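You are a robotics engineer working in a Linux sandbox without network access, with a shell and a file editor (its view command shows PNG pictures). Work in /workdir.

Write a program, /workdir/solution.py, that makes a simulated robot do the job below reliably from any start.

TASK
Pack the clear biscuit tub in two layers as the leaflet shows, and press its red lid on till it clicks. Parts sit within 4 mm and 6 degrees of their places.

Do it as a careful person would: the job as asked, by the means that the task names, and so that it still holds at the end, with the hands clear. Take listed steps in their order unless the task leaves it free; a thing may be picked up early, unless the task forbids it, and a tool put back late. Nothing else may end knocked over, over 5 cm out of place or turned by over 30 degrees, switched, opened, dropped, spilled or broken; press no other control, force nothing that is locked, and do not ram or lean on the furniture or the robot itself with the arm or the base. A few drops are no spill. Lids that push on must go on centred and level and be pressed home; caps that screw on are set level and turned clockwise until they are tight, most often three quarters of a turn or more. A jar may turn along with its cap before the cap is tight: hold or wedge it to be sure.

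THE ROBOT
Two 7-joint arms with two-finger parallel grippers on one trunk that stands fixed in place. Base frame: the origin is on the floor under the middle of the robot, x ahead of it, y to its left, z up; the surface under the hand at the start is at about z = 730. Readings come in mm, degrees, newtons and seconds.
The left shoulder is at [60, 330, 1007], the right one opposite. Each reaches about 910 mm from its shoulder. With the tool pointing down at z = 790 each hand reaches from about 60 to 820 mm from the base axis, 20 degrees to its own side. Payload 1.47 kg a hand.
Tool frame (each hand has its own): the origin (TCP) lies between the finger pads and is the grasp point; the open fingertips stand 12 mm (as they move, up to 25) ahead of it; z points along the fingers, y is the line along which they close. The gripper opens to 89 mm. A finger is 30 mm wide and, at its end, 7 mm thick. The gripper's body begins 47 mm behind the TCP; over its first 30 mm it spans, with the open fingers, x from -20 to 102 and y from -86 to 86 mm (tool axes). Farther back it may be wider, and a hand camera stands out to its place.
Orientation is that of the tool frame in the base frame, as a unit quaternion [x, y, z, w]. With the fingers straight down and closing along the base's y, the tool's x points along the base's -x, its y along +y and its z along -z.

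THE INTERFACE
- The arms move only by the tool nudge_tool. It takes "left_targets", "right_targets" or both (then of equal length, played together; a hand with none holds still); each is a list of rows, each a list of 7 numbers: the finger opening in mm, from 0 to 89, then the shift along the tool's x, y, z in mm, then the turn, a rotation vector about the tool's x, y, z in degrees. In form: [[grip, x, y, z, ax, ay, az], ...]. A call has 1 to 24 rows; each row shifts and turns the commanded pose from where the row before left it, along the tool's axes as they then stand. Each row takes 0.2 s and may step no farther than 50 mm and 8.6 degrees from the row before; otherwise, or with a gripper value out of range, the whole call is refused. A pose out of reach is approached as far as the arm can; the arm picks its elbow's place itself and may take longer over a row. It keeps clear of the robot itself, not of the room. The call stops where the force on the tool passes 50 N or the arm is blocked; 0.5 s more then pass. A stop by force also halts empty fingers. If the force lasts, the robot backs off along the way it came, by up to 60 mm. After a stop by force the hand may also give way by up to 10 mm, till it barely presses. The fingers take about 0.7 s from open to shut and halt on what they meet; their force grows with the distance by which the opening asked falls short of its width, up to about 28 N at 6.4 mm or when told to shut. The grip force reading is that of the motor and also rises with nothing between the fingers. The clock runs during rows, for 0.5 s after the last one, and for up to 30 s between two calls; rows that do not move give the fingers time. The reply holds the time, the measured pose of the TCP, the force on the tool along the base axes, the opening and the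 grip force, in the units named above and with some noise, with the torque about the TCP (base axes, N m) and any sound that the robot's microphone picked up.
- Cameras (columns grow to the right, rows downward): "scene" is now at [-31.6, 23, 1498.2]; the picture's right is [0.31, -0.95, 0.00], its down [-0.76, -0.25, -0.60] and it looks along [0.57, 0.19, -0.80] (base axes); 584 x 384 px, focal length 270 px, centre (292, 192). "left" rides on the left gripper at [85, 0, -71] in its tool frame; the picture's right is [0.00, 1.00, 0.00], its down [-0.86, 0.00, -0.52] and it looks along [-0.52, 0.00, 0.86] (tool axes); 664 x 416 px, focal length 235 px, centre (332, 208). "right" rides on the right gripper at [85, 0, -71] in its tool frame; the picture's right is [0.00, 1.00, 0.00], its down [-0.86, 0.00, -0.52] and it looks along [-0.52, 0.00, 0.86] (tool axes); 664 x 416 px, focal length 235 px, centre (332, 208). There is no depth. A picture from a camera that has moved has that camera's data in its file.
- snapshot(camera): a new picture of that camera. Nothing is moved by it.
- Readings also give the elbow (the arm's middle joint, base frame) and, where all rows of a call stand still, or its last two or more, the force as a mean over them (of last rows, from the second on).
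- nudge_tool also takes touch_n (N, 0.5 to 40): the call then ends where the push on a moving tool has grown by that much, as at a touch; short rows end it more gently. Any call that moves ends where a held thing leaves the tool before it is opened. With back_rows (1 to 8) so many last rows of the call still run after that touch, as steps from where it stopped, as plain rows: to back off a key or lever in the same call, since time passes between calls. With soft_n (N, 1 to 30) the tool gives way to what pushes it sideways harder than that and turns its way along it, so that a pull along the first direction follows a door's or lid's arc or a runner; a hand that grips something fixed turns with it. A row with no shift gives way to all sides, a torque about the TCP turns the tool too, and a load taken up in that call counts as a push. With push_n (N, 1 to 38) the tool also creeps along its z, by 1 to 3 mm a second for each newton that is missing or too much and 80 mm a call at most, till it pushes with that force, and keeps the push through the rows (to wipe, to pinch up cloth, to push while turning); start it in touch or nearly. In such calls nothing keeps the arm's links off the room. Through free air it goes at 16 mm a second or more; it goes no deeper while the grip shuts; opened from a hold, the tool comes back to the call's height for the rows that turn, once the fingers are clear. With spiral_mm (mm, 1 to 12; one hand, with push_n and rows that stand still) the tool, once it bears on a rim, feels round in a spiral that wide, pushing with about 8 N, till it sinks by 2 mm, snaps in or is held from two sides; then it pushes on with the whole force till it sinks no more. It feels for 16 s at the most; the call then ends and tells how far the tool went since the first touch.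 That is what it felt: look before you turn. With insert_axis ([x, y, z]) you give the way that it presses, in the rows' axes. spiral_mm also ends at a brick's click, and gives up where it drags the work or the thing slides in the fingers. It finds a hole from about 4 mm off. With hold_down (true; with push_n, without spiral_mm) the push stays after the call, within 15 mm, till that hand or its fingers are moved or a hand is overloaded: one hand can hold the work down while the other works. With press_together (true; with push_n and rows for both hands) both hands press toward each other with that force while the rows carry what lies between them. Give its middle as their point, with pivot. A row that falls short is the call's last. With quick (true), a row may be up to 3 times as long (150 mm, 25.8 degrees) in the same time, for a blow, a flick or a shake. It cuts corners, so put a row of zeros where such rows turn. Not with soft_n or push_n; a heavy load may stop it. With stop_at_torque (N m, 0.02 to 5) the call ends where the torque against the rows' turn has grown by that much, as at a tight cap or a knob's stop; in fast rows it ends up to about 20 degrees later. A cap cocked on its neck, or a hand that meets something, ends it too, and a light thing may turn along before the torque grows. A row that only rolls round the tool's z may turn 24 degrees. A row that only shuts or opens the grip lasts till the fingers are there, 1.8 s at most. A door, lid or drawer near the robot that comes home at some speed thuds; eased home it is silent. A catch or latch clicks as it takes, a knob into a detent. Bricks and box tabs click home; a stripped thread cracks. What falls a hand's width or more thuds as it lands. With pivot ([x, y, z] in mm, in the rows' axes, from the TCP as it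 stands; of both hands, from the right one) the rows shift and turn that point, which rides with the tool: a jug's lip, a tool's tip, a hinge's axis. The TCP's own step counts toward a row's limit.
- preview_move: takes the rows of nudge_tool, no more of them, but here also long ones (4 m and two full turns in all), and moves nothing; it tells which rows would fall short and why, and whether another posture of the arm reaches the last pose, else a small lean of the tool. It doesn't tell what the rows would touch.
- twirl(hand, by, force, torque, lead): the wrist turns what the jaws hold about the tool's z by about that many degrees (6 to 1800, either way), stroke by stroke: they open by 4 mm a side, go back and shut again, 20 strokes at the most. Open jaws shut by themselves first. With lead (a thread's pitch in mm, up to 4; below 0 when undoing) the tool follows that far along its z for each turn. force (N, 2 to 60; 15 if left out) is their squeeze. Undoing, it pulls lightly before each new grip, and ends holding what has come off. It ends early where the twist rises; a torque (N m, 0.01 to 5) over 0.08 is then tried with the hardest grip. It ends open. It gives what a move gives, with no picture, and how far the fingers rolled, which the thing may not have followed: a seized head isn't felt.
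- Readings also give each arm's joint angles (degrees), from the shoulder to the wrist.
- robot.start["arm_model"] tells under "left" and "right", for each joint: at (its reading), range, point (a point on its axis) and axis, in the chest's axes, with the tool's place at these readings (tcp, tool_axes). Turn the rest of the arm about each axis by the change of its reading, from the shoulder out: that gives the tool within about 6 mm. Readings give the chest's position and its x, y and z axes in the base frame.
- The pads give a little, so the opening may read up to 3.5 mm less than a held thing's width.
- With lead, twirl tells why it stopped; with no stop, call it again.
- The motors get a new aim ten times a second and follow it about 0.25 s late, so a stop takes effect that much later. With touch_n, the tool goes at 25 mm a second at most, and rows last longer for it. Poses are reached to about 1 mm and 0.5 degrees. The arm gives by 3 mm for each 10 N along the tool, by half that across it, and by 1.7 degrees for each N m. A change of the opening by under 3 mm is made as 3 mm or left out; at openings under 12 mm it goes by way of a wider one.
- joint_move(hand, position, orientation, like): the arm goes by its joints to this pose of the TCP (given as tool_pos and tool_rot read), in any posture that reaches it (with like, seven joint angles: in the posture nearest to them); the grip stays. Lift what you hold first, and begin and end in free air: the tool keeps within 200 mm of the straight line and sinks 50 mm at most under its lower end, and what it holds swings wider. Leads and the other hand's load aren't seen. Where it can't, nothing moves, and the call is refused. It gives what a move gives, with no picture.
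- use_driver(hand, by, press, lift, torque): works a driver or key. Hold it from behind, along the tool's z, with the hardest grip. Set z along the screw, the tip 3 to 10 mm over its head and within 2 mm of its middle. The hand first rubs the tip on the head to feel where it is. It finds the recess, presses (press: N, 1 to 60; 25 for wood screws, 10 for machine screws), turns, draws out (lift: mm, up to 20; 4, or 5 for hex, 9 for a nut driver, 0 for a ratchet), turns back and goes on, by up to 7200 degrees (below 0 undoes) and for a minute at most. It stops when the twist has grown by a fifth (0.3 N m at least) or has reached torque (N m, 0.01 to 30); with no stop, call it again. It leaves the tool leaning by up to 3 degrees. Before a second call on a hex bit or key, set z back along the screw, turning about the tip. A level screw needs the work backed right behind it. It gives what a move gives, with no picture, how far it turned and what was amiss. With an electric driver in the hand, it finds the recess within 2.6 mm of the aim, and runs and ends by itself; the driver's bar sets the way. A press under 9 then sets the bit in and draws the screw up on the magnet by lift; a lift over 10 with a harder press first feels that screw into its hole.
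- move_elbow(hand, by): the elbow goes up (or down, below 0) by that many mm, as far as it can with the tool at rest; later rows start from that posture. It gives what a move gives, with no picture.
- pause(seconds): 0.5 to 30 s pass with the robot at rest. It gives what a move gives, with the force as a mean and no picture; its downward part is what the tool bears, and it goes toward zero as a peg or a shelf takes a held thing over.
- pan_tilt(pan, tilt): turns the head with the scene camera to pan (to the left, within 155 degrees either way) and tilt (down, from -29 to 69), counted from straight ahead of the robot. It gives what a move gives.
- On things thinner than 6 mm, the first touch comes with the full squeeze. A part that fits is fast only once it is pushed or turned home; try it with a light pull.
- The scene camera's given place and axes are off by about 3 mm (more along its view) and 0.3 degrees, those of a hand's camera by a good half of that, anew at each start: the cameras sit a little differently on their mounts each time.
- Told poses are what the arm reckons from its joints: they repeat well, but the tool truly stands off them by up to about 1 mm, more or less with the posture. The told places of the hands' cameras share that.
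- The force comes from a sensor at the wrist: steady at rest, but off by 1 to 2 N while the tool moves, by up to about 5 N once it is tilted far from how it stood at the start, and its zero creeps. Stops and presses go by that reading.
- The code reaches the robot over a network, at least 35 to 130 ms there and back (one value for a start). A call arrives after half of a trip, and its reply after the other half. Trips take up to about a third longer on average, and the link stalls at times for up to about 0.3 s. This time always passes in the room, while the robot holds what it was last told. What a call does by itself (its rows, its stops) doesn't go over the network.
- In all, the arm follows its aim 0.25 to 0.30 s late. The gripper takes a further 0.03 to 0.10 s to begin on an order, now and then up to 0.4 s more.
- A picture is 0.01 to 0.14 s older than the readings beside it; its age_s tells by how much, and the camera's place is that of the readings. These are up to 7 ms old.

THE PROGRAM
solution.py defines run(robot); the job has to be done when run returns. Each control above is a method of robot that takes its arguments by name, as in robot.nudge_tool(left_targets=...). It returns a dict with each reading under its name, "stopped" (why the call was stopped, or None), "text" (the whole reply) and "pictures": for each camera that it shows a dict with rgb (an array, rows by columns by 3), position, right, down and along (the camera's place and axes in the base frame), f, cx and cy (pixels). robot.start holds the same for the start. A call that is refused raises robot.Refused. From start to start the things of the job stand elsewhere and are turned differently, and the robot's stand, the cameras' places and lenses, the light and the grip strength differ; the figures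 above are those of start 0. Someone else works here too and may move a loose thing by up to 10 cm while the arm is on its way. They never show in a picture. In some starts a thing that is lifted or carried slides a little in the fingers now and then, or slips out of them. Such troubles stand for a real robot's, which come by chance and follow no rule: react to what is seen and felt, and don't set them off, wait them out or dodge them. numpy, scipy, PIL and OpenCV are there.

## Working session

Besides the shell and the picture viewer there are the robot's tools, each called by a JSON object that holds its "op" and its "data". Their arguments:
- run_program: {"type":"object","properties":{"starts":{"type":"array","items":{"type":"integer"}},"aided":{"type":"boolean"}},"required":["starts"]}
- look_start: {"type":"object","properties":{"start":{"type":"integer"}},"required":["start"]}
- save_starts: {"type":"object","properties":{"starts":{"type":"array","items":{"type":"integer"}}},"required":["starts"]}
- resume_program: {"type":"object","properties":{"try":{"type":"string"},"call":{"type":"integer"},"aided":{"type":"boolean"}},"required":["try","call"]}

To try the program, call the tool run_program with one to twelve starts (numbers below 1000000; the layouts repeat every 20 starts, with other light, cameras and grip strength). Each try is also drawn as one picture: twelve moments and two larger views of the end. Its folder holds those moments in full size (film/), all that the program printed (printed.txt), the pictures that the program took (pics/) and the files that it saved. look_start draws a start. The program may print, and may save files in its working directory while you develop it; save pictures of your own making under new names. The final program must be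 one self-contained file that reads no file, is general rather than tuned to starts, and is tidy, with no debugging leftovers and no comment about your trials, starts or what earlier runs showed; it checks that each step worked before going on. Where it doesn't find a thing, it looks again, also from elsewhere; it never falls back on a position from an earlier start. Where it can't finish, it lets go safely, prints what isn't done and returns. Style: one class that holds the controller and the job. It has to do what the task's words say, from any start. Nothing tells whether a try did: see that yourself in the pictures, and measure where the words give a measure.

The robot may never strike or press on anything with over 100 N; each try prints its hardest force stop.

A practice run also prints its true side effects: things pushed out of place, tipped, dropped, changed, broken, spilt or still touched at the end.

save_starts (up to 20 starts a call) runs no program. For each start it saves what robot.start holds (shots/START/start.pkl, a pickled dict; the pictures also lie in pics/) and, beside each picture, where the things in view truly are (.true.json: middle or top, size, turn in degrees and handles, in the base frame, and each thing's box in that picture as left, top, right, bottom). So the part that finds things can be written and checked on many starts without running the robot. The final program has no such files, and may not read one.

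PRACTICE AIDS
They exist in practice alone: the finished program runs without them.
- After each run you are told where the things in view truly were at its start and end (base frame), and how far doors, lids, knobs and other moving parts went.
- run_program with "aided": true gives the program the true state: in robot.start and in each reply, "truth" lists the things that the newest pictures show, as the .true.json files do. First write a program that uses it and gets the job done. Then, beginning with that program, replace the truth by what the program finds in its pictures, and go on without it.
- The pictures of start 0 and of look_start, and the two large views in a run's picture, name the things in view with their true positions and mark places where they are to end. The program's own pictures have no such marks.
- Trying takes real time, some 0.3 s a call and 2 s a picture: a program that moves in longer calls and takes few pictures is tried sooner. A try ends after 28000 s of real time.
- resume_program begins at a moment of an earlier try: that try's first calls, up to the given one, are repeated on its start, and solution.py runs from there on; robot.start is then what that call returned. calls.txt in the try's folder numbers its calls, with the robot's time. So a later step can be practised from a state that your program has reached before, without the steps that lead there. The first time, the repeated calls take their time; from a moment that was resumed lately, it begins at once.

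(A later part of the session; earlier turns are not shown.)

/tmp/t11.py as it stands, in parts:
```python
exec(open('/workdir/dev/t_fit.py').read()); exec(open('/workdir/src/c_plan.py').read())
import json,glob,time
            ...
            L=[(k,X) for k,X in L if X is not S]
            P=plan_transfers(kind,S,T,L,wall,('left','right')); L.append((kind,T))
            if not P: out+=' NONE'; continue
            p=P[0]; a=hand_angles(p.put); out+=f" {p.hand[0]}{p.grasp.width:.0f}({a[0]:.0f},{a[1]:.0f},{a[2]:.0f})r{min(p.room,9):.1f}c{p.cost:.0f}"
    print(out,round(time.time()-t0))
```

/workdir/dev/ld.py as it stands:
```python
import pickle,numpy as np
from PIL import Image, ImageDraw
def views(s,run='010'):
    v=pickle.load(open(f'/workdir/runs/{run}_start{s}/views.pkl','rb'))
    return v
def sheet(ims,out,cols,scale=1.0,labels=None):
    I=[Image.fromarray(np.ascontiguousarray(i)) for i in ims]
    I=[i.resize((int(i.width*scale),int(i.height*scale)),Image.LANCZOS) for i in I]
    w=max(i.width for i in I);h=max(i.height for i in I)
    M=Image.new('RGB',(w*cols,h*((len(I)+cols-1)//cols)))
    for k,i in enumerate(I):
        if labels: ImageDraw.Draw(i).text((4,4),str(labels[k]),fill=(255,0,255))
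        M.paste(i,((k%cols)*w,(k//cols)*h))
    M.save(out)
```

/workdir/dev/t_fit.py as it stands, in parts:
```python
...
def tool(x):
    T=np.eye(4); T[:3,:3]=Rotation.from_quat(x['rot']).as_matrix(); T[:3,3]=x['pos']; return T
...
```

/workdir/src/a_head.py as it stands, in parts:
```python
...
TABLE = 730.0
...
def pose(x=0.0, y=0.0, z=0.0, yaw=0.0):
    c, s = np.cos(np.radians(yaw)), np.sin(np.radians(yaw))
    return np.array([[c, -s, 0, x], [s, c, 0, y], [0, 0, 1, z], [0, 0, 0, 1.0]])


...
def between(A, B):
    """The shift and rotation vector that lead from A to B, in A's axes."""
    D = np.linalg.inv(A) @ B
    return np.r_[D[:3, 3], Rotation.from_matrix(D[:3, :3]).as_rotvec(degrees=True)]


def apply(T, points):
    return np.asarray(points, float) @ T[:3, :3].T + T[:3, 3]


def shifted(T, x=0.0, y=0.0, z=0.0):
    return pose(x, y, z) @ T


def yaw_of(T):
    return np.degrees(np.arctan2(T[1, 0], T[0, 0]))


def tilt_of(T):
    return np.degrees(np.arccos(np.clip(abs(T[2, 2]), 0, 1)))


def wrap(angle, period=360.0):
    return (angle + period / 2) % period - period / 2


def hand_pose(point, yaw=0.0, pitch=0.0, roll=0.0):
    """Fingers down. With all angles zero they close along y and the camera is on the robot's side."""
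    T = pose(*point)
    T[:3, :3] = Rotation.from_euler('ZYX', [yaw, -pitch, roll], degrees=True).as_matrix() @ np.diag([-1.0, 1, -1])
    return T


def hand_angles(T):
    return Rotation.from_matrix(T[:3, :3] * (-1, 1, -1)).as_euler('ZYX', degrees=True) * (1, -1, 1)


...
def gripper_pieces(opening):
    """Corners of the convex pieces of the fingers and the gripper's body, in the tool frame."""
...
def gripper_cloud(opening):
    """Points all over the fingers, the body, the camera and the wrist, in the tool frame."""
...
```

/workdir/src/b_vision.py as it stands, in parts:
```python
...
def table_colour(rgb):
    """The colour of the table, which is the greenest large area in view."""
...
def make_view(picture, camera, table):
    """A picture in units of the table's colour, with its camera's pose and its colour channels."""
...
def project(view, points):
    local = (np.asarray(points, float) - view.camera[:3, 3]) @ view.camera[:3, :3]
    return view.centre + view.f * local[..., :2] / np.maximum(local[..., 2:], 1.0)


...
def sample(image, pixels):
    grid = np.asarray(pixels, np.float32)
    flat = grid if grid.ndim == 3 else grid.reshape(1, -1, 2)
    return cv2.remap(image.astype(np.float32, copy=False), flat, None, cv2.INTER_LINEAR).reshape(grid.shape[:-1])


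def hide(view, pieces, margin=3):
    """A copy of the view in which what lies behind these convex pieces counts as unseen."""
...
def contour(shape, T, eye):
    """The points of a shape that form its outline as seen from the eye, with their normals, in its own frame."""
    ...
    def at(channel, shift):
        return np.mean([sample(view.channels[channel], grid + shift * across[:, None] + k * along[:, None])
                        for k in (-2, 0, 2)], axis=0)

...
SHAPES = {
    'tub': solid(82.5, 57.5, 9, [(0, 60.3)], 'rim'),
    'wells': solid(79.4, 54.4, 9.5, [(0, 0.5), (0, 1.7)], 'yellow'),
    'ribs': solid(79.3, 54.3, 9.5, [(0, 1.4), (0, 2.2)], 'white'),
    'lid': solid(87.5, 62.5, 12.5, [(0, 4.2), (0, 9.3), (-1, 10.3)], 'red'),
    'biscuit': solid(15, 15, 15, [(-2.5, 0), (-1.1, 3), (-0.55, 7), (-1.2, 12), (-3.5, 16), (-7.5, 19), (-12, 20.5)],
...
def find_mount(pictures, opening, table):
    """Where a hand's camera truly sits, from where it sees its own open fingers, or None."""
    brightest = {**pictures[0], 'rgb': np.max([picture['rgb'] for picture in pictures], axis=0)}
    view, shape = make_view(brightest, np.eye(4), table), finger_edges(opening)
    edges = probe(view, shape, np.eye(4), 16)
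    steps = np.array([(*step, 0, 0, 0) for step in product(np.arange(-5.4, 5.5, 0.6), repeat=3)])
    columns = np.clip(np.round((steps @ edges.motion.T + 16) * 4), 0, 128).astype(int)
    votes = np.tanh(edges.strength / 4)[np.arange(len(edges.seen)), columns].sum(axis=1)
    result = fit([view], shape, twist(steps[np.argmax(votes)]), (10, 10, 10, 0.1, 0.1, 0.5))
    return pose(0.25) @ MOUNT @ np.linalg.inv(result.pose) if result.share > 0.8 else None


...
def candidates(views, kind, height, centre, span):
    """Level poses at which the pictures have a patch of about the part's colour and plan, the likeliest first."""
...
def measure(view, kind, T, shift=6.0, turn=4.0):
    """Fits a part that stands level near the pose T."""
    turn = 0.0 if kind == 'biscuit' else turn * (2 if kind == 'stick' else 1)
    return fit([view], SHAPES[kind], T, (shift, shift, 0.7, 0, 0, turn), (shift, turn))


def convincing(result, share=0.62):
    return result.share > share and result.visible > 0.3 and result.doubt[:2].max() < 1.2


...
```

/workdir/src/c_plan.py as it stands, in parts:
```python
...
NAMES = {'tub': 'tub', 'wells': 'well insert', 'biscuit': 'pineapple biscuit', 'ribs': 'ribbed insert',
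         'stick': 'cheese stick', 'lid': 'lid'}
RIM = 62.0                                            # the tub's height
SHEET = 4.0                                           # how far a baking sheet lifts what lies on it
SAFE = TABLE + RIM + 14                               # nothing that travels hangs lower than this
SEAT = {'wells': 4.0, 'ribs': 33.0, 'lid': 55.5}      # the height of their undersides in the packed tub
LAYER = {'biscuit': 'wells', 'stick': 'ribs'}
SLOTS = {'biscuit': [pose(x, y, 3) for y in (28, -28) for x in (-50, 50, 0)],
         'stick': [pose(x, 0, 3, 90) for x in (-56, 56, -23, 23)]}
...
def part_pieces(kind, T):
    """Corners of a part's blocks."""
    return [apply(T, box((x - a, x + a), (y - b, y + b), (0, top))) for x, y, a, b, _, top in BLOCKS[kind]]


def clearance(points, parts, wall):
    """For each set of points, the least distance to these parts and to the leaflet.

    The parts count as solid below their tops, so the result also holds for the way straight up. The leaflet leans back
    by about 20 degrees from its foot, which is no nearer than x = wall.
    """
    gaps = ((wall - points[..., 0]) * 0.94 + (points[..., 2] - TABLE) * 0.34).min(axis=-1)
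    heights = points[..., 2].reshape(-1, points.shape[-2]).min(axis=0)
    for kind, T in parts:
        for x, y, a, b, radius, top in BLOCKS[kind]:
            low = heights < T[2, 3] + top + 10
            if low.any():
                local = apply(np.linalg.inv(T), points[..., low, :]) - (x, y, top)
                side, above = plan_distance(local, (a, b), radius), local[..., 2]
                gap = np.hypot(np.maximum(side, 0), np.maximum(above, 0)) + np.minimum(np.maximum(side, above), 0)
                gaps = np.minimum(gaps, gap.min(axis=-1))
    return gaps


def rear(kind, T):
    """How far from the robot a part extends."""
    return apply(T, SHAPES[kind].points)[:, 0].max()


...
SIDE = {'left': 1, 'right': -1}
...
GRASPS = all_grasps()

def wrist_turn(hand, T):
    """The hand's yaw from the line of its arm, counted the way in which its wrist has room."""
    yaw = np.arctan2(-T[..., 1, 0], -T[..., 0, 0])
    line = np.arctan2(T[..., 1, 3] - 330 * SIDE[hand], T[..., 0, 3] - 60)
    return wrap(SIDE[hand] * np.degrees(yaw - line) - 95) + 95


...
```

```bash
cd /workdir && sed -i 's/return pose(0.25) @ MOUNT/return pose(-0.25) @ MOUNT/' src/b_vision.py && python3 - <<'E'
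s=open('src/c_plan.py').read()
old=s[s.index("def wrist_turn"):]
new='''def arm_line(hand, T):
    """The direction from an arm's shoulder to its tool."""
    return np.degrees(np.arctan2(T[..., 1, 3] - 330 * SIDE[hand], T[..., 0, 3] - 60))


def wrist_turn(hand, T):
    """The hand's yaw from the line of its arm, counted the way in which its wrist has room."""
    yaw = np.degrees(np.arctan2(-T[..., 1, 0], -T[..., 0, 0]))
    return wrap(SIDE[hand] * (yaw - arm_line(hand, T)) - 95) + 95


def strain(hand, T):
    """How awkward these tool poses are for an arm; infinite if it can't take them."""
    axis = T[..., :3, 2]
    wrist = T[..., :3, 3] - 247 * axis - (60, 330 * SIDE[hand], 1007)
    along = np.sum(wrist * axis, axis=-1)
    stretch = np.hypot(along, np.linalg.norm(wrist - along[..., None] * axis, axis=-1) - 76)
    turn = abs(wrist_turn(hand, T) - 95)
    cost = (np.maximum(stretch - 590, 0) / 25) ** 2 + (np.maximum(turn - 80, 0) / 20) ** 2
    return np.where((stretch < 638) & (turn < 103), cost, np.inf)


def leg(hand, A, B, step=40.0):
    """Poses from A, not included, to B in steps that fit a row; the hand turns the way its wrist allows."""
    ends = [np.r_[T[:3, 3], arm_line(hand, T) + SIDE[hand] * wrist_turn(hand, T), hand_angles(T)[1:]] for T in (A, B)]
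    change = ends[1] - ends[0]
    count = int(max(np.linalg.norm(change[:3]) / step, np.linalg.norm(change[3:]) / 7.5)) + 1
    return [hand_pose(at[:3], *at[3:]) for at in np.linspace(*ends, count + 1)[1:]]


def turns_of(kind):
    """The turns about the vertical that leave a part looking the same."""
    return np.array([pose(yaw=yaw) for yaw in range(0, 360, 5 if kind == 'biscuit' else 180)])


def hover(T, cloud, height):
    """The pose straight above T at which the lowest of these tool points is at the height."""
    return shifted(T, z=height - apply(T, cloud)[:, 2].min())


def posture_costs(hand, poses, lift):
    """The strain of working at these poses and above them; hands whose camera is on the robot's side see better."""
    return np.maximum(strain(hand, poses), strain(hand, pose(z=lift) @ poses)) + 0.3 * (1 + poses[:, 0, 0])


def best_pose(poses, costs, opening, parts, wall):
    """The cheapest of these tool poses once the room round the gripper is counted in: its cost and its index."""
    usable = np.flatnonzero(np.isfinite(costs))
    for cloud in (gripper_cloud(opening)[::12], gripper_cloud(opening)):
        if not len(usable):
            return np.inf, None
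        room = clearance(cloud @ np.swapaxes(poses[usable, :3, :3], 1, 2) + poses[usable, None, :3, 3], parts, wall)
        totals = costs[usable] + np.where(room > 0.3, np.maximum(4 - room, 0) ** 2, np.inf)
        order = np.argsort(totals)[:12]
        usable, least = usable[order[np.isfinite(totals[order])]], totals.min()
    return (least, usable[0]) if len(usable) else (np.inf, None)


def plan_transfers(kind, source, target, parts, wall, hands):
    """The best few ways to take a part from the source to the target; hands tells the extra cost of each hand.

    A plan has a hand, a grasp, and the turns of the part's frame at which that grasp is used at either end.
    """
    options, turns = [], turns_of(kind)
    for hand, grasp in product(hands, GRASPS[kind]):
        ends = [T @ turns @ grasp.pose for T in (source, target)]
        costs = [posture_costs(hand, poses, SAFE + 15 - T[2, 3]) for poses, T in zip(ends, (source, target))]
        options.append((grasp.cost + hands[hand] + costs[0].min() + costs[1].min(), hand, grasp, ends, costs))
    nearby = [[(other, T) for other, T in parts if np.linalg.norm(T[:2, 3] - end[:2, 3]) < SHAPES[other].half[0] + reach]
              for end, reach in ((source, 110), (target, 60))]
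    plans = []
    for least, hand, grasp, ends, costs in sorted(options, key=lambda option: option[0]):
        if not np.isfinite(least) or (len(plans) >= 4 and least > plans[0].cost):
            break
        put_cost, put = best_pose(ends[1], costs[1], grasp.loose, nearby[1], wall)
        if put is not None:
            take_cost, take = best_pose(ends[0], costs[0], grasp.wide, nearby[0], max(wall, rear(kind, source) + 8))
            if take is not None:
                plans.append(Record(hand=hand, grasp=grasp, take=turns[take], put=turns[put],
                                    cost=grasp.cost + hands[hand] + take_cost + put_cost))
                plans.sort(key=lambda plan: plan.cost)
    return plans[:6]
'''
s=s.replace(old,new)
s=s.replace("""    gaps = ((wall - points[..., 0]) * 0.94 + (points[..., 2] - TABLE) * 0.34).min(axis=-1)
""","""    gaps = ((wall - points[..., 0]) * 0.94 + (points[..., 2] - TABLE) * 0.34).min(axis=-1)
""")
open('src/c_plan.py','w').write(s)
s=open('/tmp/t11.py').read()
s=s.replace("('left','right'))","{'left':0,'right':0})").replace("p=P[0]; a=hand_angles(p.put);","p=P[0]; G=T@p.put@p.grasp.pose; p.room=clearance(apply(G,gripper_cloud(p.grasp.loose))[None],L[:-1],wall)[0]; a=hand_angles(G);")
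open('/tmp/t11.py','w').write(s)
E
python3 /tmp/t11.py 0 1 3 4 10 11
```

```text
3246 {'tub': 0, 'wells': 20, 'biscuit': 47, 'ribs': 20, 'stick': 84, 'lid': 20}
0: wells l10(86,-0,0)r9.0c0 biscuit l28(26,10,5)r1.3c9 l28(146,-10,5)r1.3c9 l28(1,-0,0)r4.5c0 l28(146,10,-5)r1.3c9 l28(26,-10,-5)r1.3c9 l28(1,-0,0)r4.5c0 ribs l8(-4,-0,0)r9.0c1 stick l58(86,-0,0)r7.0c1 l58(86,-0,0)r7.0c1 l58(86,-0,0)r7.0c1 l58(86,-0,0)r7.0c1 lid r55(-4,10,0)r9.0c1 7
1: wells l10(86,-0,0)r9.0c0 biscuit l28(26,10,5)r1.3c9 r28(-34,10,-5)r1.3c9 r28(1,-0,0)r4.5c0 r28(-34,-10,5)r1.3c9 r28(26,-10,-5)r1.3c9 r28(1,-0,0)r4.5c0 ribs l8(-4,-0,0)r9.0c0 stick l58(86,-0,0)r7.0c1 l58(86,-0,0)r7.0c1 r58(-94,-0,0)r7.0c1 l58(86,-0,0)r7.0c1 lid r55(-4,-0,0)r9.0c0 7
3: wells l10(94,-5,0)r9.0c1 biscuit l28(34,10,5)r1.3c9 l28(-26,10,-5)r1.3c10 l28(-1,10,0)r3.2c1 l28(154,10,-5)r1.3c9 l28(39,-15,-5)r1.3c11 l28(4,5,0)r4.5c1 ribs l8(4,5,0)r9.0c0 stick l58(94,-0,0)r7.0c1 l58(94,-10,0)r4.5c2 l58(94,-0,0)r7.0c1 l58(94,-5,0)r5.8c1 lid r55(4,20,-0)r9.0c4 4
4: wells l32(15,-0,0)r9.0c1 biscuit l28(45,10,5)r1.3c9 r28(-15,10,-5)r1.3c9 l28(10,-0,0)r4.5c0 r28(-15,-10,5)r1.3c9 l28(45,-10,-5)r1.3c9 l28(10,-0,0)r4.5c0 ribs l8(15,-0,0)r9.0c1 stick r58(-75,-0,0)r7.0c1 r58(-75,-0,0)r7.0c1 r58(-75,-0,0)r7.0c1 r58(-75,-0,0)r7.0c1 lid r55(15,-0,0)r9.0c0 9
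10: wells l10(95,-5,-0)r9.0c1 biscuit l28(35,10,5)r1.3c9 l28(-20,15,-5)r1.3c10 l28(-0,10,0)r3.2c4 l28(155,10,-5)r1.3c10 r28(10,-0,-11)r1.3c11 r28(5,5,0)r4.5c1 ribs l8(5,5,-0)r9.0c0 stick l58(95,-0,0)r7.0c1 r58(-85,-10,0)r4.5c2 l58(95,-5,-0)r5.8c1 l58(95,-10,0)r4.5c2 lid r55(5,10,-0)r9.0c1 5
11: wells l32(-5,10,0)r9.0c2 biscuit l28(30,20,0)r1.5c9 l28(135,-15,-0)r1.2c10 l28(0,10,-0)r3.2c2 l28(170,-0,-11)r1.3c10 l28(0,-0,-11)r1.3c10 l28(-5,5,0)r4.5c0 ribs l8(175,-10,0)r9.0c2 stick l58(85,-0,0)r7.0c3 l58(85,-10,0)r4.5c5 l58(85,-5,0)r5.8c3 l58(85,-5,0)r5.8c4 lid l55(-5,25,0)r9.0c8 4
```

```bash
cd /workdir && cat > src/d_job.py <<'E'


# ---------------------------------------------------------------- the job

OPEN = 89.0
FIELD = (620, 30), (300, 560)                         # the middle and half size of the table area that is searched


class Trouble(Exception):
    """A step didn't work."""


class Packer:
    """Drives the arms, keeps track of the parts and packs them one by one."""

    def __init__(self, robot):
        self.robot = robot
        self.reading = dict(robot.start)
        self.grip = {hand: OPEN for hand in SIDE}
        self.table, self.mount = {}, {}               # per camera: the table's colour and the camera's place
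        self.hand = 'left'                            # the hand that is at work
        self.held = None                              # the part in that hand, posed in the tool frame
        self.loose = []                               # the parts that aren't packed yet
        self.placed = {}                              # the poses of the tub and of the layers in it
        self.filled = {kind: set() for kind in SLOTS}
        self.wall = np.inf
        self.clicked = False

    # ------------------------------------------------------------ moving

    def call(self, name, **arguments):
        reply = getattr(self.robot, name)(**arguments)
        self.reading.update(reply)
        self.clicked |= 'snap' in str(reply.get('heard'))
        return reply

    def tool(self):
        T = pose(*self.reading[f'{self.hand}_tool_pos'])
        T[:3, :3] = Rotation.from_quat(self.reading[f'{self.hand}_tool_rot']).as_matrix()
        return T

    def opening(self):
        return self.reading[f'{self.hand}_opening']

    def rows(self, path, still=0):
        steps = [between(A, B) for A, B in zip([self.tool(), *path], path)] + [np.zeros(6)] * still
        return [[float(self.grip[self.hand]), *map(float, step)] for step in steps]

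    def play(self, path, still=2, **guard):
        """Follows a path of poses, then rests. Returns why it was stopped, or None."""
        rows = self.rows(path, still)
        for first in range(0, len(rows), 24):
            stopped = self.call('nudge_tool', **{f'{self.hand}_targets': rows[first:first + 24]}, **guard)['stopped']
            if stopped:
                return stopped
        return None

    def set_grip(self, opening):
        self.grip[self.hand] = opening
        self.play([], still=3)

    def cloud(self):
        """Points on the hand and on what it holds, in the tool frame."""
        pieces = part_pieces(self.held.kind, self.held.pose) if self.held else []
        return np.concatenate([gripper_cloud(round(self.opening())), gripper_cloud(round(self.grip[self.hand])), *pieces])

    def ceiling(self):
        """The height above which the hands can travel freely."""
        return max([SAFE] + [piece[:, 2].max() + 14 for part in self.obstacles() for piece in part_pieces(*part)])

    def above(self, T):
        return hover(T, self.cloud(), self.ceiling())

    def travel(self, goal):
        """Goes to a pose in free air: straight up first, then across, keeping off the parts and the leaflet."""
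        for _ in range(3):
            cloud, ceiling, start = self.cloud(), self.ceiling(), self.tool()
            top = shifted(start, z=max(self.above(start)[2, 3] - start[2, 3], 0))
            way = [start, top]
            for T in leg(self.hand, top, goal)[:-1]:
                points = apply(T, cloud)
                way.append(shifted(T, x=min(clearance(points, [], self.wall) - 8, 0),
                                   z=max(ceiling - points[:, 2].min(), 0)))
            way.append(goal)
            stopped = self.play([T for A, B in zip(way, way[1:]) for T in leg(self.hand, A, B, 45)])
            self.check_hold()
            if not stopped or np.linalg.norm(between(self.tool(), goal)) < 4:
                return
        raise Trouble(f'the {self.hand} arm was stopped on its way: {stopped}')

    def align(self, goal):
        """Goes straight to a pose close by, and trims the arm's error away."""
        for _ in range(4):
            error = between(self.tool(), goal)
            if np.linalg.norm(error[:3]) < 0.45 and np.linalg.norm(error[3:]) < 0.3:
                break
            self.play(leg(self.hand, self.tool(), goal, 15))
            self.check_hold()

    def lower(self, goal, beyond=0.0, touch=2.5):
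        """Feels its way down to a pose, and by so much beyond it. Returns how far above the pose the tool ended."""
        height = self.tool()[2, 3] - goal[2, 3]
        heights = np.r_[np.arange(height - 5, 6, -5), np.arange(min(height - 1.5, 6), -beyond, -1.5), -beyond]
        self.play([shifted(goal, z=z) for z in heights], touch_n=touch)
        return self.tool()[2, 3] - goal[2, 3]

    def rise(self, by):
        self.play(leg(self.hand, self.tool(), shifted(self.tool(), z=by), 12))

    def park(self):
        self.travel(hand_pose((380, 520 * SIDE[self.hand], 1000), 60 * SIDE[self.hand]))

    def use(self, hand):
        if hand != self.hand:
            self.park()
            self.hand = hand

    def can_reach(self, poses):
        path = [T for A, B in zip([self.tool(), *poses], poses) for way in [leg(self.hand, A, B)] for T in way[::-8][::-1]]
        return 'fall short' not in self.robot.preview_move(**{f'{self.hand}_targets': self.rows(path)})['text']

    # ------------------------------------------------------------ looking

    def snap(self):
        return self.call('snapshot', camera=self.hand)['pictures'][self.hand]

    def view(self, picture):
        T = self.tool()
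        view = make_view(picture, T @ self.mount[self.hand], self.table[self.hand])
        view.tool = T
        return hide(view, [apply(T, piece) for piece in gripper_pieces(self.opening())])

    def look(self):
        return self.view(self.snap())

    def past_held(self, view):
        return hide(view, part_pieces(self.held.kind, view.tool @ self.held.pose)) if self.held else view

    def calibrate(self):
        """Learns the table's colour and the camera's true place from where the hand is. Returns its view."""
        pictures = [self.robot.start['pictures'][self.hand]]
        for shift in (40, -80, 40, 0):
            pictures.append(self.snap())
            self.table[self.hand] = table_colour(pictures[-1]['rgb'])
            self.mount[self.hand] = find_mount(pictures, self.opening(), self.table[self.hand])
            if self.mount[self.hand] is not None:
                return self.view(pictures[-1])
            self.travel(shifted(self.tool(), y=shift))
        raise Trouble(f"the {self.hand} camera can't make out its own fingers")

    def survey(self):
        """Looks over the table with both hands and notes where the parts are."""
        views = []
        for self.hand, y in (('right', -200), ('left', 260)):
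            self.travel(hand_pose((490, y, 1000), 0, -6))
            views.append(self.calibrate())
        self.hand = 'right'
        self.park()
        self.hand = 'left'
        for kind in ORDER:
            self.note(kind, locate(views, kind, TABLE + (SHEET if kind in SLOTS else 0), *FIELD))
        self.find_tub(views)

    def note(self, kind, results):
        """Adds the parts that were found to the loose ones, in place of those already noted there."""
        for result in results:
            self.loose = [part for part in self.loose
                          if part.kind != kind or np.linalg.norm((part.pose - result.pose)[:2, 3]) > 14]
            self.loose.append(Record(kind=kind, pose=result.pose))

    def find_tub(self, views):
        """Looks from above at the places where these views suggest the empty tub."""
        for guess in candidates(views, 'tub', TABLE, *FIELD):
            self.wall = rear('tub', guess)
            self.travel(hand_pose((guess[0, 3] - 45, guess[1, 3], 900), 0, 10))
            found = locate([self.look()], 'tub', TABLE, guess[:2, 3], (150, 170))
            if found:
                self.set_tub(found[0].pose)
                self.wall = rear('tub', self.placed['tub']) + 8
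                return
        raise Trouble("the tub wasn't found")

    def set_tub(self, T):
        self.placed['tub'] = pose(T[0, 3], T[1, 3], TABLE, wrap(yaw_of(T) + 90, 180) - 90)

    def vantage(self, T):
        """The pose near T from which the camera sees the tub's rim best, past the hand and what it holds."""
        cloud, tub, best = self.cloud(), self.placed['tub'], (np.inf, T)
        blank = Record(camera=self.mount[self.hand], f=235.0, centre=np.array([332, 208]), tool=np.eye(4),
                       seen=np.pad(np.ones((400, 648), np.uint8), 8))
        blank = self.past_held(hide(blank, gripper_pieces(self.opening())))
        for x, y, z in product(range(-90, 91, 15), range(-90, 91, 15), (0, 25, 50)):
            at = shifted(T, x, y, z)
            points, normals = contour(SHAPES['tub'], tub, (at @ blank.camera)[:3, 3])
            local = apply(np.linalg.inv(at) @ tub, points)
            weights = sample(blank.seen, project(blank, local)) * (150 / np.linalg.norm(local - blank.camera[:3, 3], axis=1)) ** 2
            sides = np.maximum(np.c_[normals[:, :2], -normals[:, :2]], 0).T ** 2 @ weights
            cost = np.sum(10 / (sides[:2] + sides[2:] + 0.1)) - 0.2 * np.tanh(sides / 8).sum() + np.hypot(x, y) / 600
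            cost += strain(self.hand, at) / 20
            if cost < best[0] and clearance(apply(at, cloud), [], self.wall) > 6:
                best = cost, at
        return best[1]

    # ------------------------------------------------------------ what is where

    def places(self, kind):
        """The poses in which the parts of a kind belong."""
        if kind in SLOTS:
            return [self.placed[LAYER[kind]] @ slot for slot in SLOTS[kind]]
        return [self.placed['tub'] @ pose(z=SEAT[kind])]

    def obstacles(self, but=None):
        packed = [(kind, self.places(kind)[slot]) for kind in SLOTS for slot in self.filled[kind]]
        return [(part.kind, part.pose) for part in self.loose if part is not but] + list(self.placed.items()) + packed

    # ------------------------------------------------------------ handling

    def check_hold(self):
        if self.held and self.opening() < self.held.grasp.width - 2.2:
            kind, self.held = self.held.kind, None
            raise Trouble(f'the {NAMES[kind]} slipped out of the fingers')

    def choose_plan(self, part, target):
        hands = {hand: float(hand != self.hand) for hand in SIDE}
        for plan in plan_transfers(part.kind, part.pose, target, self.obstacles(part), self.wall, hands):
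            self.use(plan.hand)
            take, put = part.pose @ plan.take @ plan.grasp.pose, target @ plan.put @ plan.grasp.pose
            if self.can_reach([self.above(take), take, shifted(take, z=80), shifted(put, z=SAFE + 10 - target[2, 3]), put]):
                return plan
        raise Trouble(f'no arm can bring the {NAMES[part.kind]} to its place')

    def take(self, part, plan):
        kind, grasp = part.kind, plan.grasp
        aim = plan.take @ grasp.pose
        self.grip[self.hand] = grasp.wide
        self.travel(self.above(part.pose @ aim))
        views = [self.look()]
        result = measure(views[0], kind, part.pose)
        if not convincing(result):
            self.loose.remove(part)
            raise Trouble(f"the {NAMES[kind]} isn't where it was")
        part.pose = result.pose
        self.align(shifted(part.pose @ aim, z=24))
        views.insert(0, self.look())
        result = fit(views, SHAPES[kind], part.pose, (3, 3, 4, 0, 0, 0 if kind == 'biscuit' else 3))
        part.pose = result.pose
        self.align(shifted(part.pose @ aim, z=20))
        if self.lower(part.pose @ aim) > 2.5:
            raise Trouble(f'the fingers met something on the way to the {NAMES[kind]}')
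        self.set_grip(grasp.ask)
        if abs(self.opening() - grasp.width) > 2.2:
            raise Trouble(f"the {NAMES[kind]} isn't well between the fingers")
        self.loose = [other for other in self.loose if other is not part]
        self.held = Record(kind=kind, grasp=grasp, pose=np.linalg.inv(aim) @ plan.take)

    def see_held(self, view):
        kind = self.held.kind
        if kind in SEAT:
            result = fit([view], SHAPES[kind], view.tool @ self.held.pose, (4, 4, 3, 3, 3, 3), (5, 2))
            if convincing(result):
                self.held.pose = np.linalg.inv(view.tool) @ result.pose

    def see_base(self, view, kind):
        view = self.past_held(view)
        if kind in SLOTS:
            layer = LAYER[kind]
            result = measure(view, layer, self.placed[layer], 4, 2)
            if convincing(result, 0.4):
                self.placed[layer] = result.pose
        else:
            result = measure(view, 'tub', self.placed['tub'], 3, 1.5)
            if convincing(result, 0.4):
                self.set_tub(result.pose)

    def put(self, plan, slot):
        kind = self.held.kind

        def goal():
            return self.places(kind)[slot] @ plan.put @ np.linalg.inv(self.held.pose)

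        self.travel(self.vantage(self.above(goal())) if kind in SEAT else self.above(goal()))
        view = self.look()
        self.see_held(view)
        self.see_base(view, kind)
        if kind in SEAT:
            self.travel(self.above(goal()))
            self.align(shifted(goal(), z=RIM + 5 - SEAT[kind]))
            self.see_held(self.look())
            self.align(shifted(goal(), z=RIM + 4 - SEAT[kind]))
        else:
            self.align(self.above(goal()))
        height = self.lower(goal(), beyond=5)
        if height > 3:
            raise Trouble(f'the {NAMES[kind]} caught on something {height:.0f} mm above its place')
        if kind == 'lid':
            self.lower(self.tool(), beyond=16, touch=12)
        self.held = None
        self.set_grip(plan.grasp.loose)
        if kind in SLOTS:
            self.filled[kind].add(slot)
        else:
            self.placed[kind] = self.places(kind)[slot]
        self.travel(self.above(self.tool()))
        view = self.look()
        layer = LAYER.get(kind, kind)
        result = measure(view, layer, self.placed[layer], 4, 2)
        if convincing(result, 0.4):
            self.placed[layer] = result.pose

    def pack(self):
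        self.survey()
        for kind in ORDER:
            for slot in range(len(self.places(kind))):
                target = self.places(kind)[slot]
                part = min((part for part in self.loose if part.kind == kind),
                           key=lambda part: np.linalg.norm((part.pose - target)[:2, 3]))
                plan = self.choose_plan(part, target)
                self.take(part, plan)
                self.put(plan, slot)
        self.park()


def run(robot):
    try:
        Packer(robot).pack()
    except Trouble as trouble:
        print('Not done:', trouble)
E
sed -i "s/^RIM = 62.0 /ORDER = ('wells', 'biscuit', 'ribs', 'stick', 'lid')\nRIM = 62.0 /" src/c_plan.py
cat > dev/hooks.py <<'E'


# ================= development hooks (not part of the final program)
import pickle as _pk, traceback as _tb, time as _time
_KIND={'biscuit tub':'tub','well insert':'wells','ribbed insert':'ribs','tub lid':'lid','pineapple biscuit':'biscuit','cheese stick':'stick'}
_G=Record(log=open('dev.log','w'),views=[],calls=0,packer=None,truth=[],depth=0)
np.set_printoptions(precision=1,suppress=True,linewidth=200)
def _say(*a):
    print('%d'%_G.calls,*a,file=_G.log,flush=True)
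def _tp(t):
    k=_KIND[t['name']]
    return pose(*t['centre'][:2],t['foot_top_z'][0],t['yaw']+(90 if k=='stick' else 0))
def _err(kind,T):
    c=[t for t in _G.truth if _KIND.get(t['name'])==kind]
    if not c: return ''
    t=min(c,key=lambda t:np.linalg.norm((_tp(t)-T)[:3,3])); X=_tp(t)
    return 'ERR %s %s tilt %s'%((T-X)[:3,3],'' if kind=='biscuit' else '%.1f'%wrap(yaw_of(T)-yaw_of(X),180),t['tilt'])
def _f(T): return '%s y%.1f t%.1f'%(T[:3,3],yaw_of(T),tilt_of(T))
_call=Packer.call
def _call2(self,name,**k):
    _G.packer=self
    r=_call(self,name,**k); _G.calls+=1; h=self.hand
    if 'truth' in r: _G.truth=r['truth']
    if name=='snapshot':
        p=r['pictures'][k['camera']]; import inspect
        _G.views.append(dict(call=_G.calls,hand=h,camera=k['camera'],pic={**p,'rgb':cv2.imencode('.png',p['rgb'])[1]},tool=self.tool(),opening=self.opening(),truth=r.get('truth'),
            where=[f.function for f in inspect.stack()[1:7] if not f.function.startswith(('_','<'))],
            state=_pk.dumps({n:getattr(self,n) for n in ('table','mount','held','loose','placed','filled','wall')})))
        _say('  snap',len(_G.views)-1,h[0],self.tool()[:3,3],hand_angles(self.tool()))
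    elif r.get('stopped') or r.get('heard'):
        _say('  !',name,self.tool()[:3,3],'F',r.get(h+'_force'),'M',r.get(h+'_moment'),'open',self.opening(),(r.get('stopped') or '')[:110],r.get('heard') or '')
    return r
Packer.call=_call2
_fit=fit
def fit(views,shape,T,spread,search=None):
    r=_fit(views,shape,T,spread,search); kind=[k for k,v in SHAPES.items() if v is shape]
    if not _G.depth: _say('    fit',kind[0] if kind else 'other',len(views),_f(r.pose),'d',between(T,r.pose),'sh %.2f vis %.2f dbt %.2f'%(r.share,r.visible,r.doubt[:2].max()),_err(kind[0],r.pose) if kind else '')
    return r
_locate=locate
def locate(views,kind,*a,**k):
    _G.depth+=1; R=_locate(views,kind,*a,**k); _G.depth-=1
    _say('  locate',kind,len(R),[(*r.pose[:3,3].round().astype(int).tolist(),round(float(r.share),2)) for r in R])
    return R
def _wrap(name,show):
    if not hasattr(Packer,name): return
    f=getattr(Packer,name)
    def g(self,*a,**k):
        r=f(self,*a,**k); _say(name,show(self,r,*a,**k)); return r
    setattr(Packer,name,g)
_wrap('lower',lambda s,r,goal,*a,**k:'h %.1f xy %s F %s M %s'%(r,(s.tool()-goal)[:2,3],s.reading[s.hand+'_force'],s.reading[s.hand+'_moment']))
_wrap('align',lambda s,r,goal,*a,**k:between(s.tool(),goal))
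_wrap('set_grip',lambda s,r,o:'%.1f -> %s %s'%(o,s.opening(),s.reading[s.hand+'_gripper_force']))
_wrap('can_reach',lambda s,r,p:r)
_wrap('choose_plan',lambda s,r,part,target:'== %s %s %s w%.0f take %s put %s cost %.1f'%(part.kind,part.pose[:3,3],r.hand,r.grasp.width,hand_angles(part.pose@r.take@r.grasp.pose),hand_angles(target@r.put@r.grasp.pose),r.cost))
def _ti(self,*a):
    Exception.__init__(self,*a); _say('TROUBLE',*a); print('T',_G.calls,*a)
Trouble.__init__=_ti
_run=run
def run(robot):
    t0=_time.time()
    try: _run(robot)
    except Exception: print(_tb.format_exc()[-1200:]); _say(_tb.format_exc())
    _pk.dump(_G.views,open('views.pkl','wb'))
    print('calls',_G.calls,'pics',len(_G.views),'real %.0f'%(_time.time()-t0),'robot',_G.packer.reading['time'],'click',_G.packer.clicked)
E
cat > build.sh <<'E'
#!/bin/bash
cd /workdir; cat src/a_head.py src/b_vision.py src/c_plan.py src/d_job.py > solution.py
[ "$1" = final ] || cat dev/hooks.py >> solution.py
python3 -m py_compile solution.py && wc -l solution.py
E
chmod +x build.sh; ./build.sh; grep -rn "fall short" runs/*/printed.txt | head -3 | cut -c1-400
```

```text
971 solution.py
runs/004_start0/printed.txt:29:{'stopped': None, 'text': 'left hand would fall short: row 1, 2, 3, 4 (row 1: the arm is stretched; short by 30.0 mm and 0.0 degrees; no clear posture reaches the last pose from here)', 'left hand would fall short': 'row 1, 2, 3, 4 (row 1: the arm is stretched; short by 30.0 mm and 0.0 degrees; no clear posture reaches the last pose from here)', 'pictures': {}}
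```

{"op": "run_program", "data": {"starts": [0], "aided": true}}

```text
start 0: the program ran to its end; ended at 24 s after 17 calls; force stops 0; side effects: none; picture: runs/013_start0/film.png
truly, at the start (base frame, mm): biscuit tub middle [633.0, 88.0, 761.0], turned -94.0 degrees; well insert middle [490.0, 411.0, 744.0], turned 70.0 degrees; ribbed insert middle [660.0, 334.0, 741.0], turned -90.0 degrees; pineapple biscuit middle [545.0, -61.0, 745.0], turned 90.0 degrees; pineapple biscuit middle [546.0, -120.0, 745.0], turned 130.0 degrees; pineapple biscuit middle [546.0, -179.0, 745.0], turned 170.0 degrees; pineapple biscuit middle [487.0, -61.0, 745.0], turned -150.0 degrees; pineapple biscuit middle [487.0, -120.0, 745.0], turned -110.0 degrees; pineapple biscuit middle [487.0, -179.0, 745.0], turned -70.0 degrees; cheese stick middle [496.0, 229.0, 741.0], turned -95.0 degrees; cheese stick middle [488.0, 183.0, 741.0], turned -104.0 degrees; cheese stick middle [480.0, 136.0, 741.0], turned -97.0 degrees; cheese stick middle [472.0, 90.0, 741.0], turned -106.0 degrees; tub lid middle [660.0, -105.0, 747.0], turned -90.0 degrees; cheese stick sheet middle [484.0, 159.0, 734.0], turned -100.0 degrees; biscuit sheet middle [516.0, -120.0, 734.0], turned -90.0 degrees
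truly, at the end (base frame, mm): biscuit tub middle [633.0, 88.0, 761.0], turned -94.0 degrees; well insert middle [490.0, 411.0, 744.0], turned 70.0 degrees; ribbed insert middle [660.0, 334.0, 741.0], turned -90.0 degrees; pineapple biscuit middle [545.0, -61.0, 745.0], turned 90.0 degrees; pineapple biscuit middle [546.0, -120.0, 745.0], turned 130.0 degrees; pineapple biscuit middle [546.0, -179.0, 745.0], turned 170.0 degrees; pineapple biscuit middle [487.0, -61.0, 745.0], turned -150.0 degrees; pineapple biscuit middle [487.0, -120.0, 745.0], turned -110.0 degrees; pineapple biscuit middle [487.0, -179.0, 745.0], turned -70.0 degrees; cheese stick middle [488.0, 183.0, 741.0], turned -104.0 degrees; cheese stick middle [480.0, 136.0, 741.0], turned -97.0 degrees; cheese stick middle [472.0, 90.0, 741.0], turned -106.0 degrees; tub lid middle [660.0, -105.0, 747.0], turned -90.0 degrees; leaflet middle [829.0, 120.0, 863.0], turned -90.0 degrees; biscuit sheet middle [516.0, -120.0, 734.0], turned -90.0 degrees; chilled dough roll middle [487.0, -595.0, 759.0], turned 90.0 degrees
T 17 the tub wasn't found
Not done: the tub wasn't found
calls 17 pics 8 real 23 robot 23.9 click False
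```

```bash
cd /workdir && cat runs/013_start0/dev.log | cut -c1-220; cat > dev/lv.py <<'E'
# load logged views of a dev run
import sys,pickle,glob; sys.path.insert(0,'/workdir/dev')
from ld import sheet
exec(''.join(open(f'/workdir/src/{n}.py').read() for n in('a_head','b_vision','c_plan','d_job')))
np.set_printoptions(precision=2,suppress=True,linewidth=200)
KIND={'biscuit tub':'tub','well insert':'wells','ribbed insert':'ribs','tub lid':'lid','pineapple biscuit':'biscuit','cheese stick':'stick'}
def tpose(t):
    k=KIND[t['name']]
    return pose(*t['centre'][:2],t['foot_top_z'][0],t['yaw']+(90 if k=='stick' else 0))
def load(run):
    V=pickle.load(open(glob.glob(f'/workdir/runs/{run}/views.pkl')[0],'rb'))
    for x in V:
        x['pic']['rgb']=cv2.imdecode(x['pic']['rgb'],1); x['state']=pickle.loads(x['state'])
    return V
def truths(x,kind): return [tpose(t) for t in x['truth'] or [] if KIND.get(t['name'])==kind]
def packer(x,V=None):
    P=Packer(Record(start={})); P.__dict__.update(x['state']); P.hand=h=x['hand']
    if V is not None: P.table,P.mount=V[-1]['state']['table'],V[-1]['state']['mount']
    P.reading={h+'_tool_pos':x['tool'][:3,3],h+'_tool_rot':Rotation.from_matrix(x['tool'][:3,:3]).as_quat(),h+'_opening':x['opening']}
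    P.grip[h]=x['opening']
    return P
def vw(x,V=None): return packer(x,V).view(x['pic'])
def draw(x,v,fits,scale=2):
    im=cv2.resize(x['pic']['rgb'],None,fx=scale,fy=scale,interpolation=cv2.INTER_CUBIC)
    m=cv2.resize(v.seen,None,fx=scale,fy=scale,interpolation=cv2.INTER_NEAREST)
    cs,_=cv2.findContours(1-m,cv2.RETR_LIST,cv2.CHAIN_APPROX_SIMPLE); cv2.drawContours(im,cs,-1,(0,255,255),1)
    for r in fits:
        e,left,found=r.dbg; e=e[0]
        for p,l,f,s in zip(project(v,apply(r.pose,e.points)),left,found,e.seen):
            if s: cv2.circle(im,tuple(int(q) for q in (p+0.5)*scale),1,(0,0,255) if f and abs(l)<1 else (255,0,255),-1)
    return im[::-1,::-1]
def show(run,idx,cols=2,scale=1.0):
    V=load(run); sheet([V[i]['pic']['rgb'][::-1,::-1] for i in idx],'/tmp/m.png',cols,scale,idx)
if __name__=='__main__':
    show(sys.argv[1],[int(a) for a in sys.argv[2].split(',')],*[f(a) for f,a in zip((int,float),sys.argv[3:])])
E
python3 dev/lv.py 013_start0 1,2 2
```

```text
2   snap 0 r [ 489.7 -199.7  999.8] [ 0.2 -5.7 -0.1]
2     fit other 1 [ 0.3  0.1 -1.1] y0.0 t0.0 d [-0.3  0.1  0.1  0.   0.   0. ] sh 0.98 vis 1.00 dbt 0.25 
4   snap 1 l [ 490.1  260.  1000.2] [-0.  -6.1 -0.2]
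4     fit other 1 [-0.4 -1.3 -1.6] y0.1 t0.0 d [ 0.2 -0.1  0.2 -0.   0.   0.1] sh 0.94 vis 1.00 dbt 0.25 
5   locate wells 1 [(492, 412, 730, 0.98)]
5   locate biscuit 6 [(488, -121, 734, 1.0), (547, -179, 734, 1.0), (547, -120, 734, 1.0), (488, -180, 734, 1.0), (487, -62, 734, 1.0), (546, -61, 734, 0.99)]
5   locate ribs 1 [(661, 335, 731, 1.0)]
5   locate stick 4 [(497, 229, 734, 1.0), (489, 182, 734, 0.97), (472, 89, 734, 0.87), (480, 135, 734, 0.78)]
5   locate lid 1 [(661, -105, 730, 1.0)]
7   snap 2 l [611.3 115.5 899.1] [-0.  10.1  0.3]
7   locate tub 0 []
9   snap 3 l [586.4  87.8 900.5] [-0.  10.1  0.2]
9   locate tub 0 []
11   snap 4 l [608.6  85.1 899.9] [ 0.1  9.8 -0.4]
11   locate tub 0 []
13   snap 5 l [713.1 -36.6 900.4] [ 0.1 10.1 -0.4]
13   locate tub 0 []
15   snap 6 l [713.3 -37.  900.3] [ 0.1 10.1 -0.4]
15   locate tub 0 []
17   snap 7 l [713.3 -37.5 900.1] [ 0.1 10.2 -0.4]
17   locate tub 0 []
17 TROUBLE the tub wasn't found
```

View /tmp/m.png

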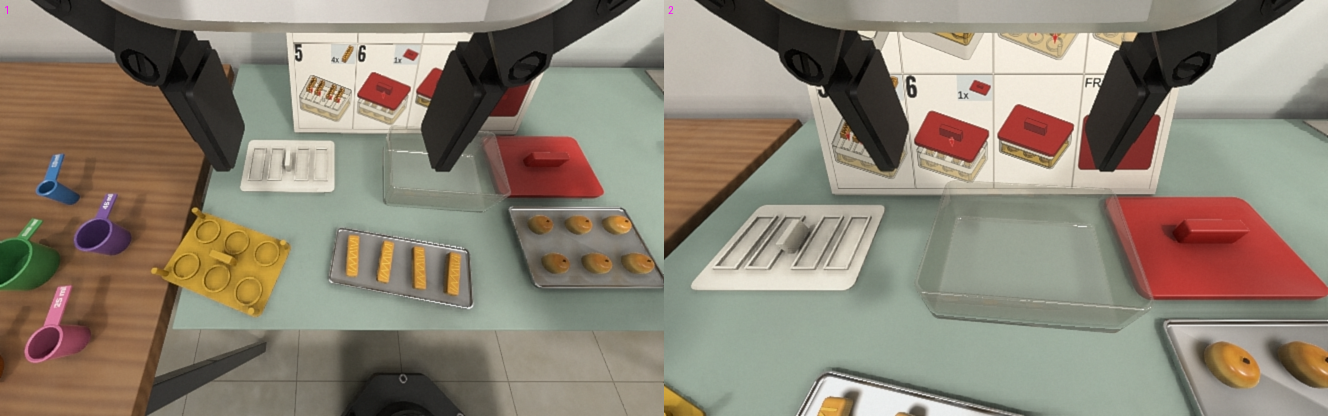

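```bash
cd /workdir && cat > /tmp/t13.py <<'E'
exec(open('/workdir/dev/lv.py').read().split("if __name__")[0])
V=load('013_start0')
print([(*T[:2,3].round(),round(yaw_of(T))) for T in candidates([vw(V[0],V),vw(V[1],V)],'tub',TABLE,*FIELD)])
ims=[]
for x in V[2:5]:
    v=vw(x); print(x['tool'][:3,3])
    for g in candidates([v],'tub',TABLE,(640,100),(150,170)):
        r=measure(v,'tub',g,12); print('  ',g[:2,3],round(yaw_of(g)),'->',r.pose[:3,3],round(yaw_of(r.pose),1),round(r.share,2),round(r.visible,2),r.doubt[:2])
    r=measure(v,'tub',truths(x,'tub')[0],3); print('  true ->',r.pose[:3,3],round(yaw_of(r.pose),1),round(r.share,2),round(r.visible,2),r.doubt[:2]); ims.append(draw(x,v,[r]))
sheet(ims[:1],'/tmp/m.png',1)
E
python3 /tmp/t13.py
```

```text
[(np.float64(656.0), np.float64(115.0), 0), (np.float64(632.0), np.float64(88.0), 84), (np.float64(653.0), np.float64(85.0), 0), (np.float64(911.0), np.float64(-215.0), 93), (np.float64(911.0), np.float64(-251.0), 93), (np.float64(911.0), np.float64(-164.0), 87)]
[611.3 115.5 899.1]
   [658. 110.] 174 -> [659.67 110.72 730.01] 175.6 0.39 1.0 [0.29 0.36]
   [631.  89.] 87 -> [632.85  87.75 729.98] 85.6 0.57 1.0 [0.24 0.2 ]
   [655.  44.] 177 -> [655.46  55.74 729.99] 175.7 0.33 0.95 [0.29 0.53]
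   [658. 137.] 0 -> [660.58 123.32 730.05] -4.5 0.21 1.0 [0.3  0.81]
   [631.  71.] 87 -> [631.39  68.84 729.99] 85.7 0.47 1.0 [0.28 0.28]
   [679.  86.] 87 -> [664.13  82.51 730.09] 81.3 0.19 1.0 [0.41 1.91]
  true -> [632.85  87.75 729.98] -94.4 0.57 1.0 [0.23 0.2 ]
[586.4  87.8 900.5]
   [631.  89.] 87 -> [632.35  87.58 730.  ] 85.6 0.48 1.0 [0.42 0.35]
   [655.  44.] 177 -> [654.84  54.98 729.95] 175.9 0.28 1.0 [0.38 0.43]
   [658. 110.] 174 -> [659.04 109.   730.01] 174.3 0.3 1.0 [0.44 0.57]
   [658. 143.] 0 -> [655.72 156.51 729.96] 0.9 0.23 0.89 [0.68 0.55]
   [631.  62.] 87 -> [630.31  61.6  729.99] 85.7 0.4 1.0 [0.38 0.38]
   [655.  86.] 0 -> [654.82  86.22 730.23] -1.1 0.24 1.0 [0.41 0.39]
  true -> [632.34  87.56 730.01] -94.4 0.48 1.0 [0.41 0.34]
[608.6  85.1 899.9]
   [658. 110.] 174 -> [659.27 110.71 730.01] 175.6 0.32 1.0 [0.31 0.48]
   [631.  89.] 87 -> [632.53  87.8  729.9 ] 85.7 0.51 1.0 [0.4  0.26]
   [655.  44.] 177 -> [655.1   55.38 729.96] 175.9 0.25 1.0 [0.27 0.46]
   [658. 146.] 0 -> [662.25 151.07 730.  ] -4.1 0.17 1.0 [0.37 1.  ]
   [631.  62.] 87 -> [630.49  61.54 730.02] 85.8 0.43 1.0 [0.35 0.28]
   [655.  86.] 177 -> [657.23  84.5  730.14] 175.7 0.32 1.0 [0.29 0.39]
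  true -> [632.54  87.81 729.89] -94.3 0.5 1.0 [0.4  0.26]
```

View /tmp/m.png

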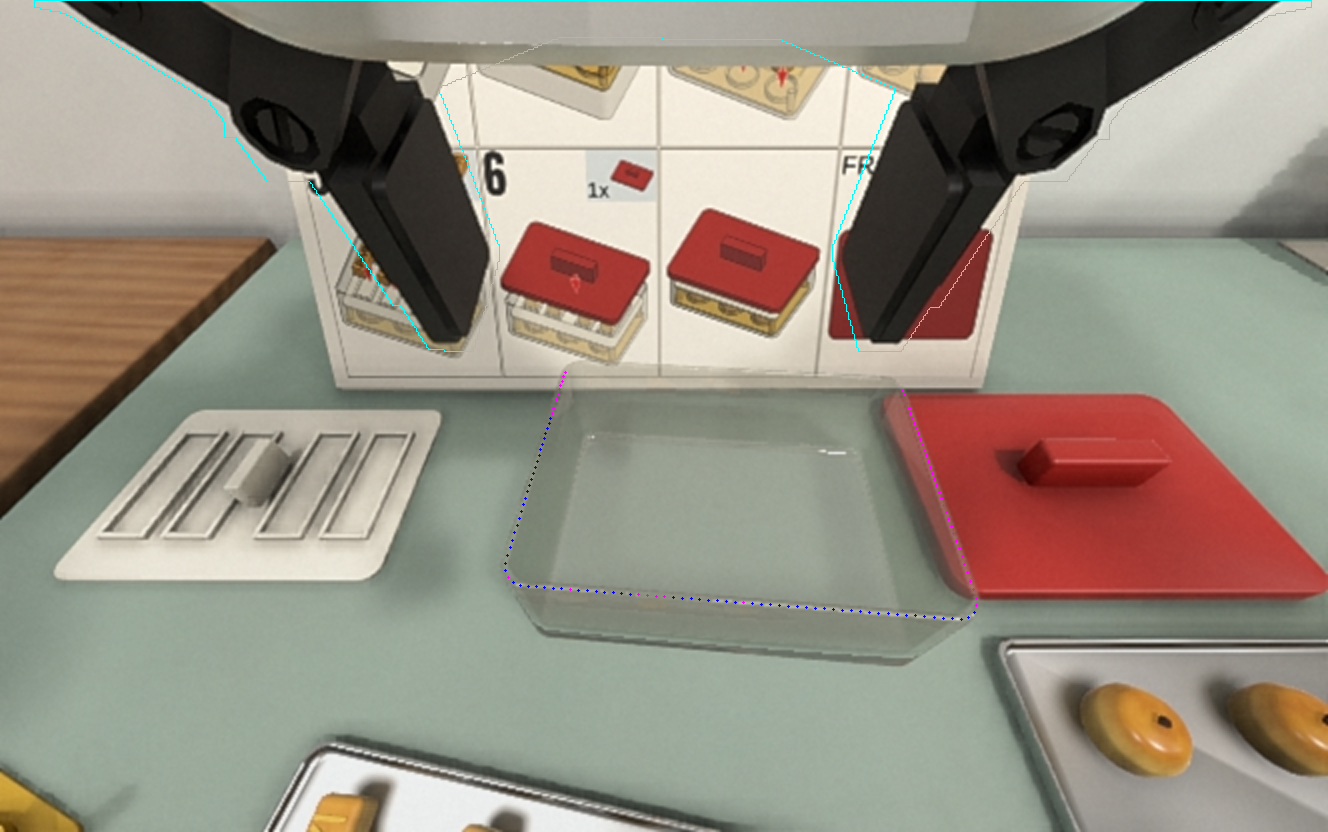

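```bash
cd /workdir && cat > /tmp/t14.py <<'E'
exec(open('/workdir/dev/lv.py').read().split("if __name__")[0])
V=load('013_start0')
A=pickle.load(open('runs/006_start0/log.pkl','rb')); B=pickle.load(open('runs/007_start0/log.pkl','rb'))
g=lambda x:list(x['pictures'].values())[0]['rgb'][::-1,::-1]
ims=[V[2]['pic']['rgb'][::-1,::-1][180:340,390:550], g(A[5])[200:360,330:490], g(A[16])[210:370,300:460], g(B[3])[220:380,370:530],g(B[5])[200:360,330:490],g(B[13])[190:350,330:490]]
sheet(ims,'/tmp/m.png',3,2.8)
E
python3 /tmp/t14.py
```

```text
(no output)
```

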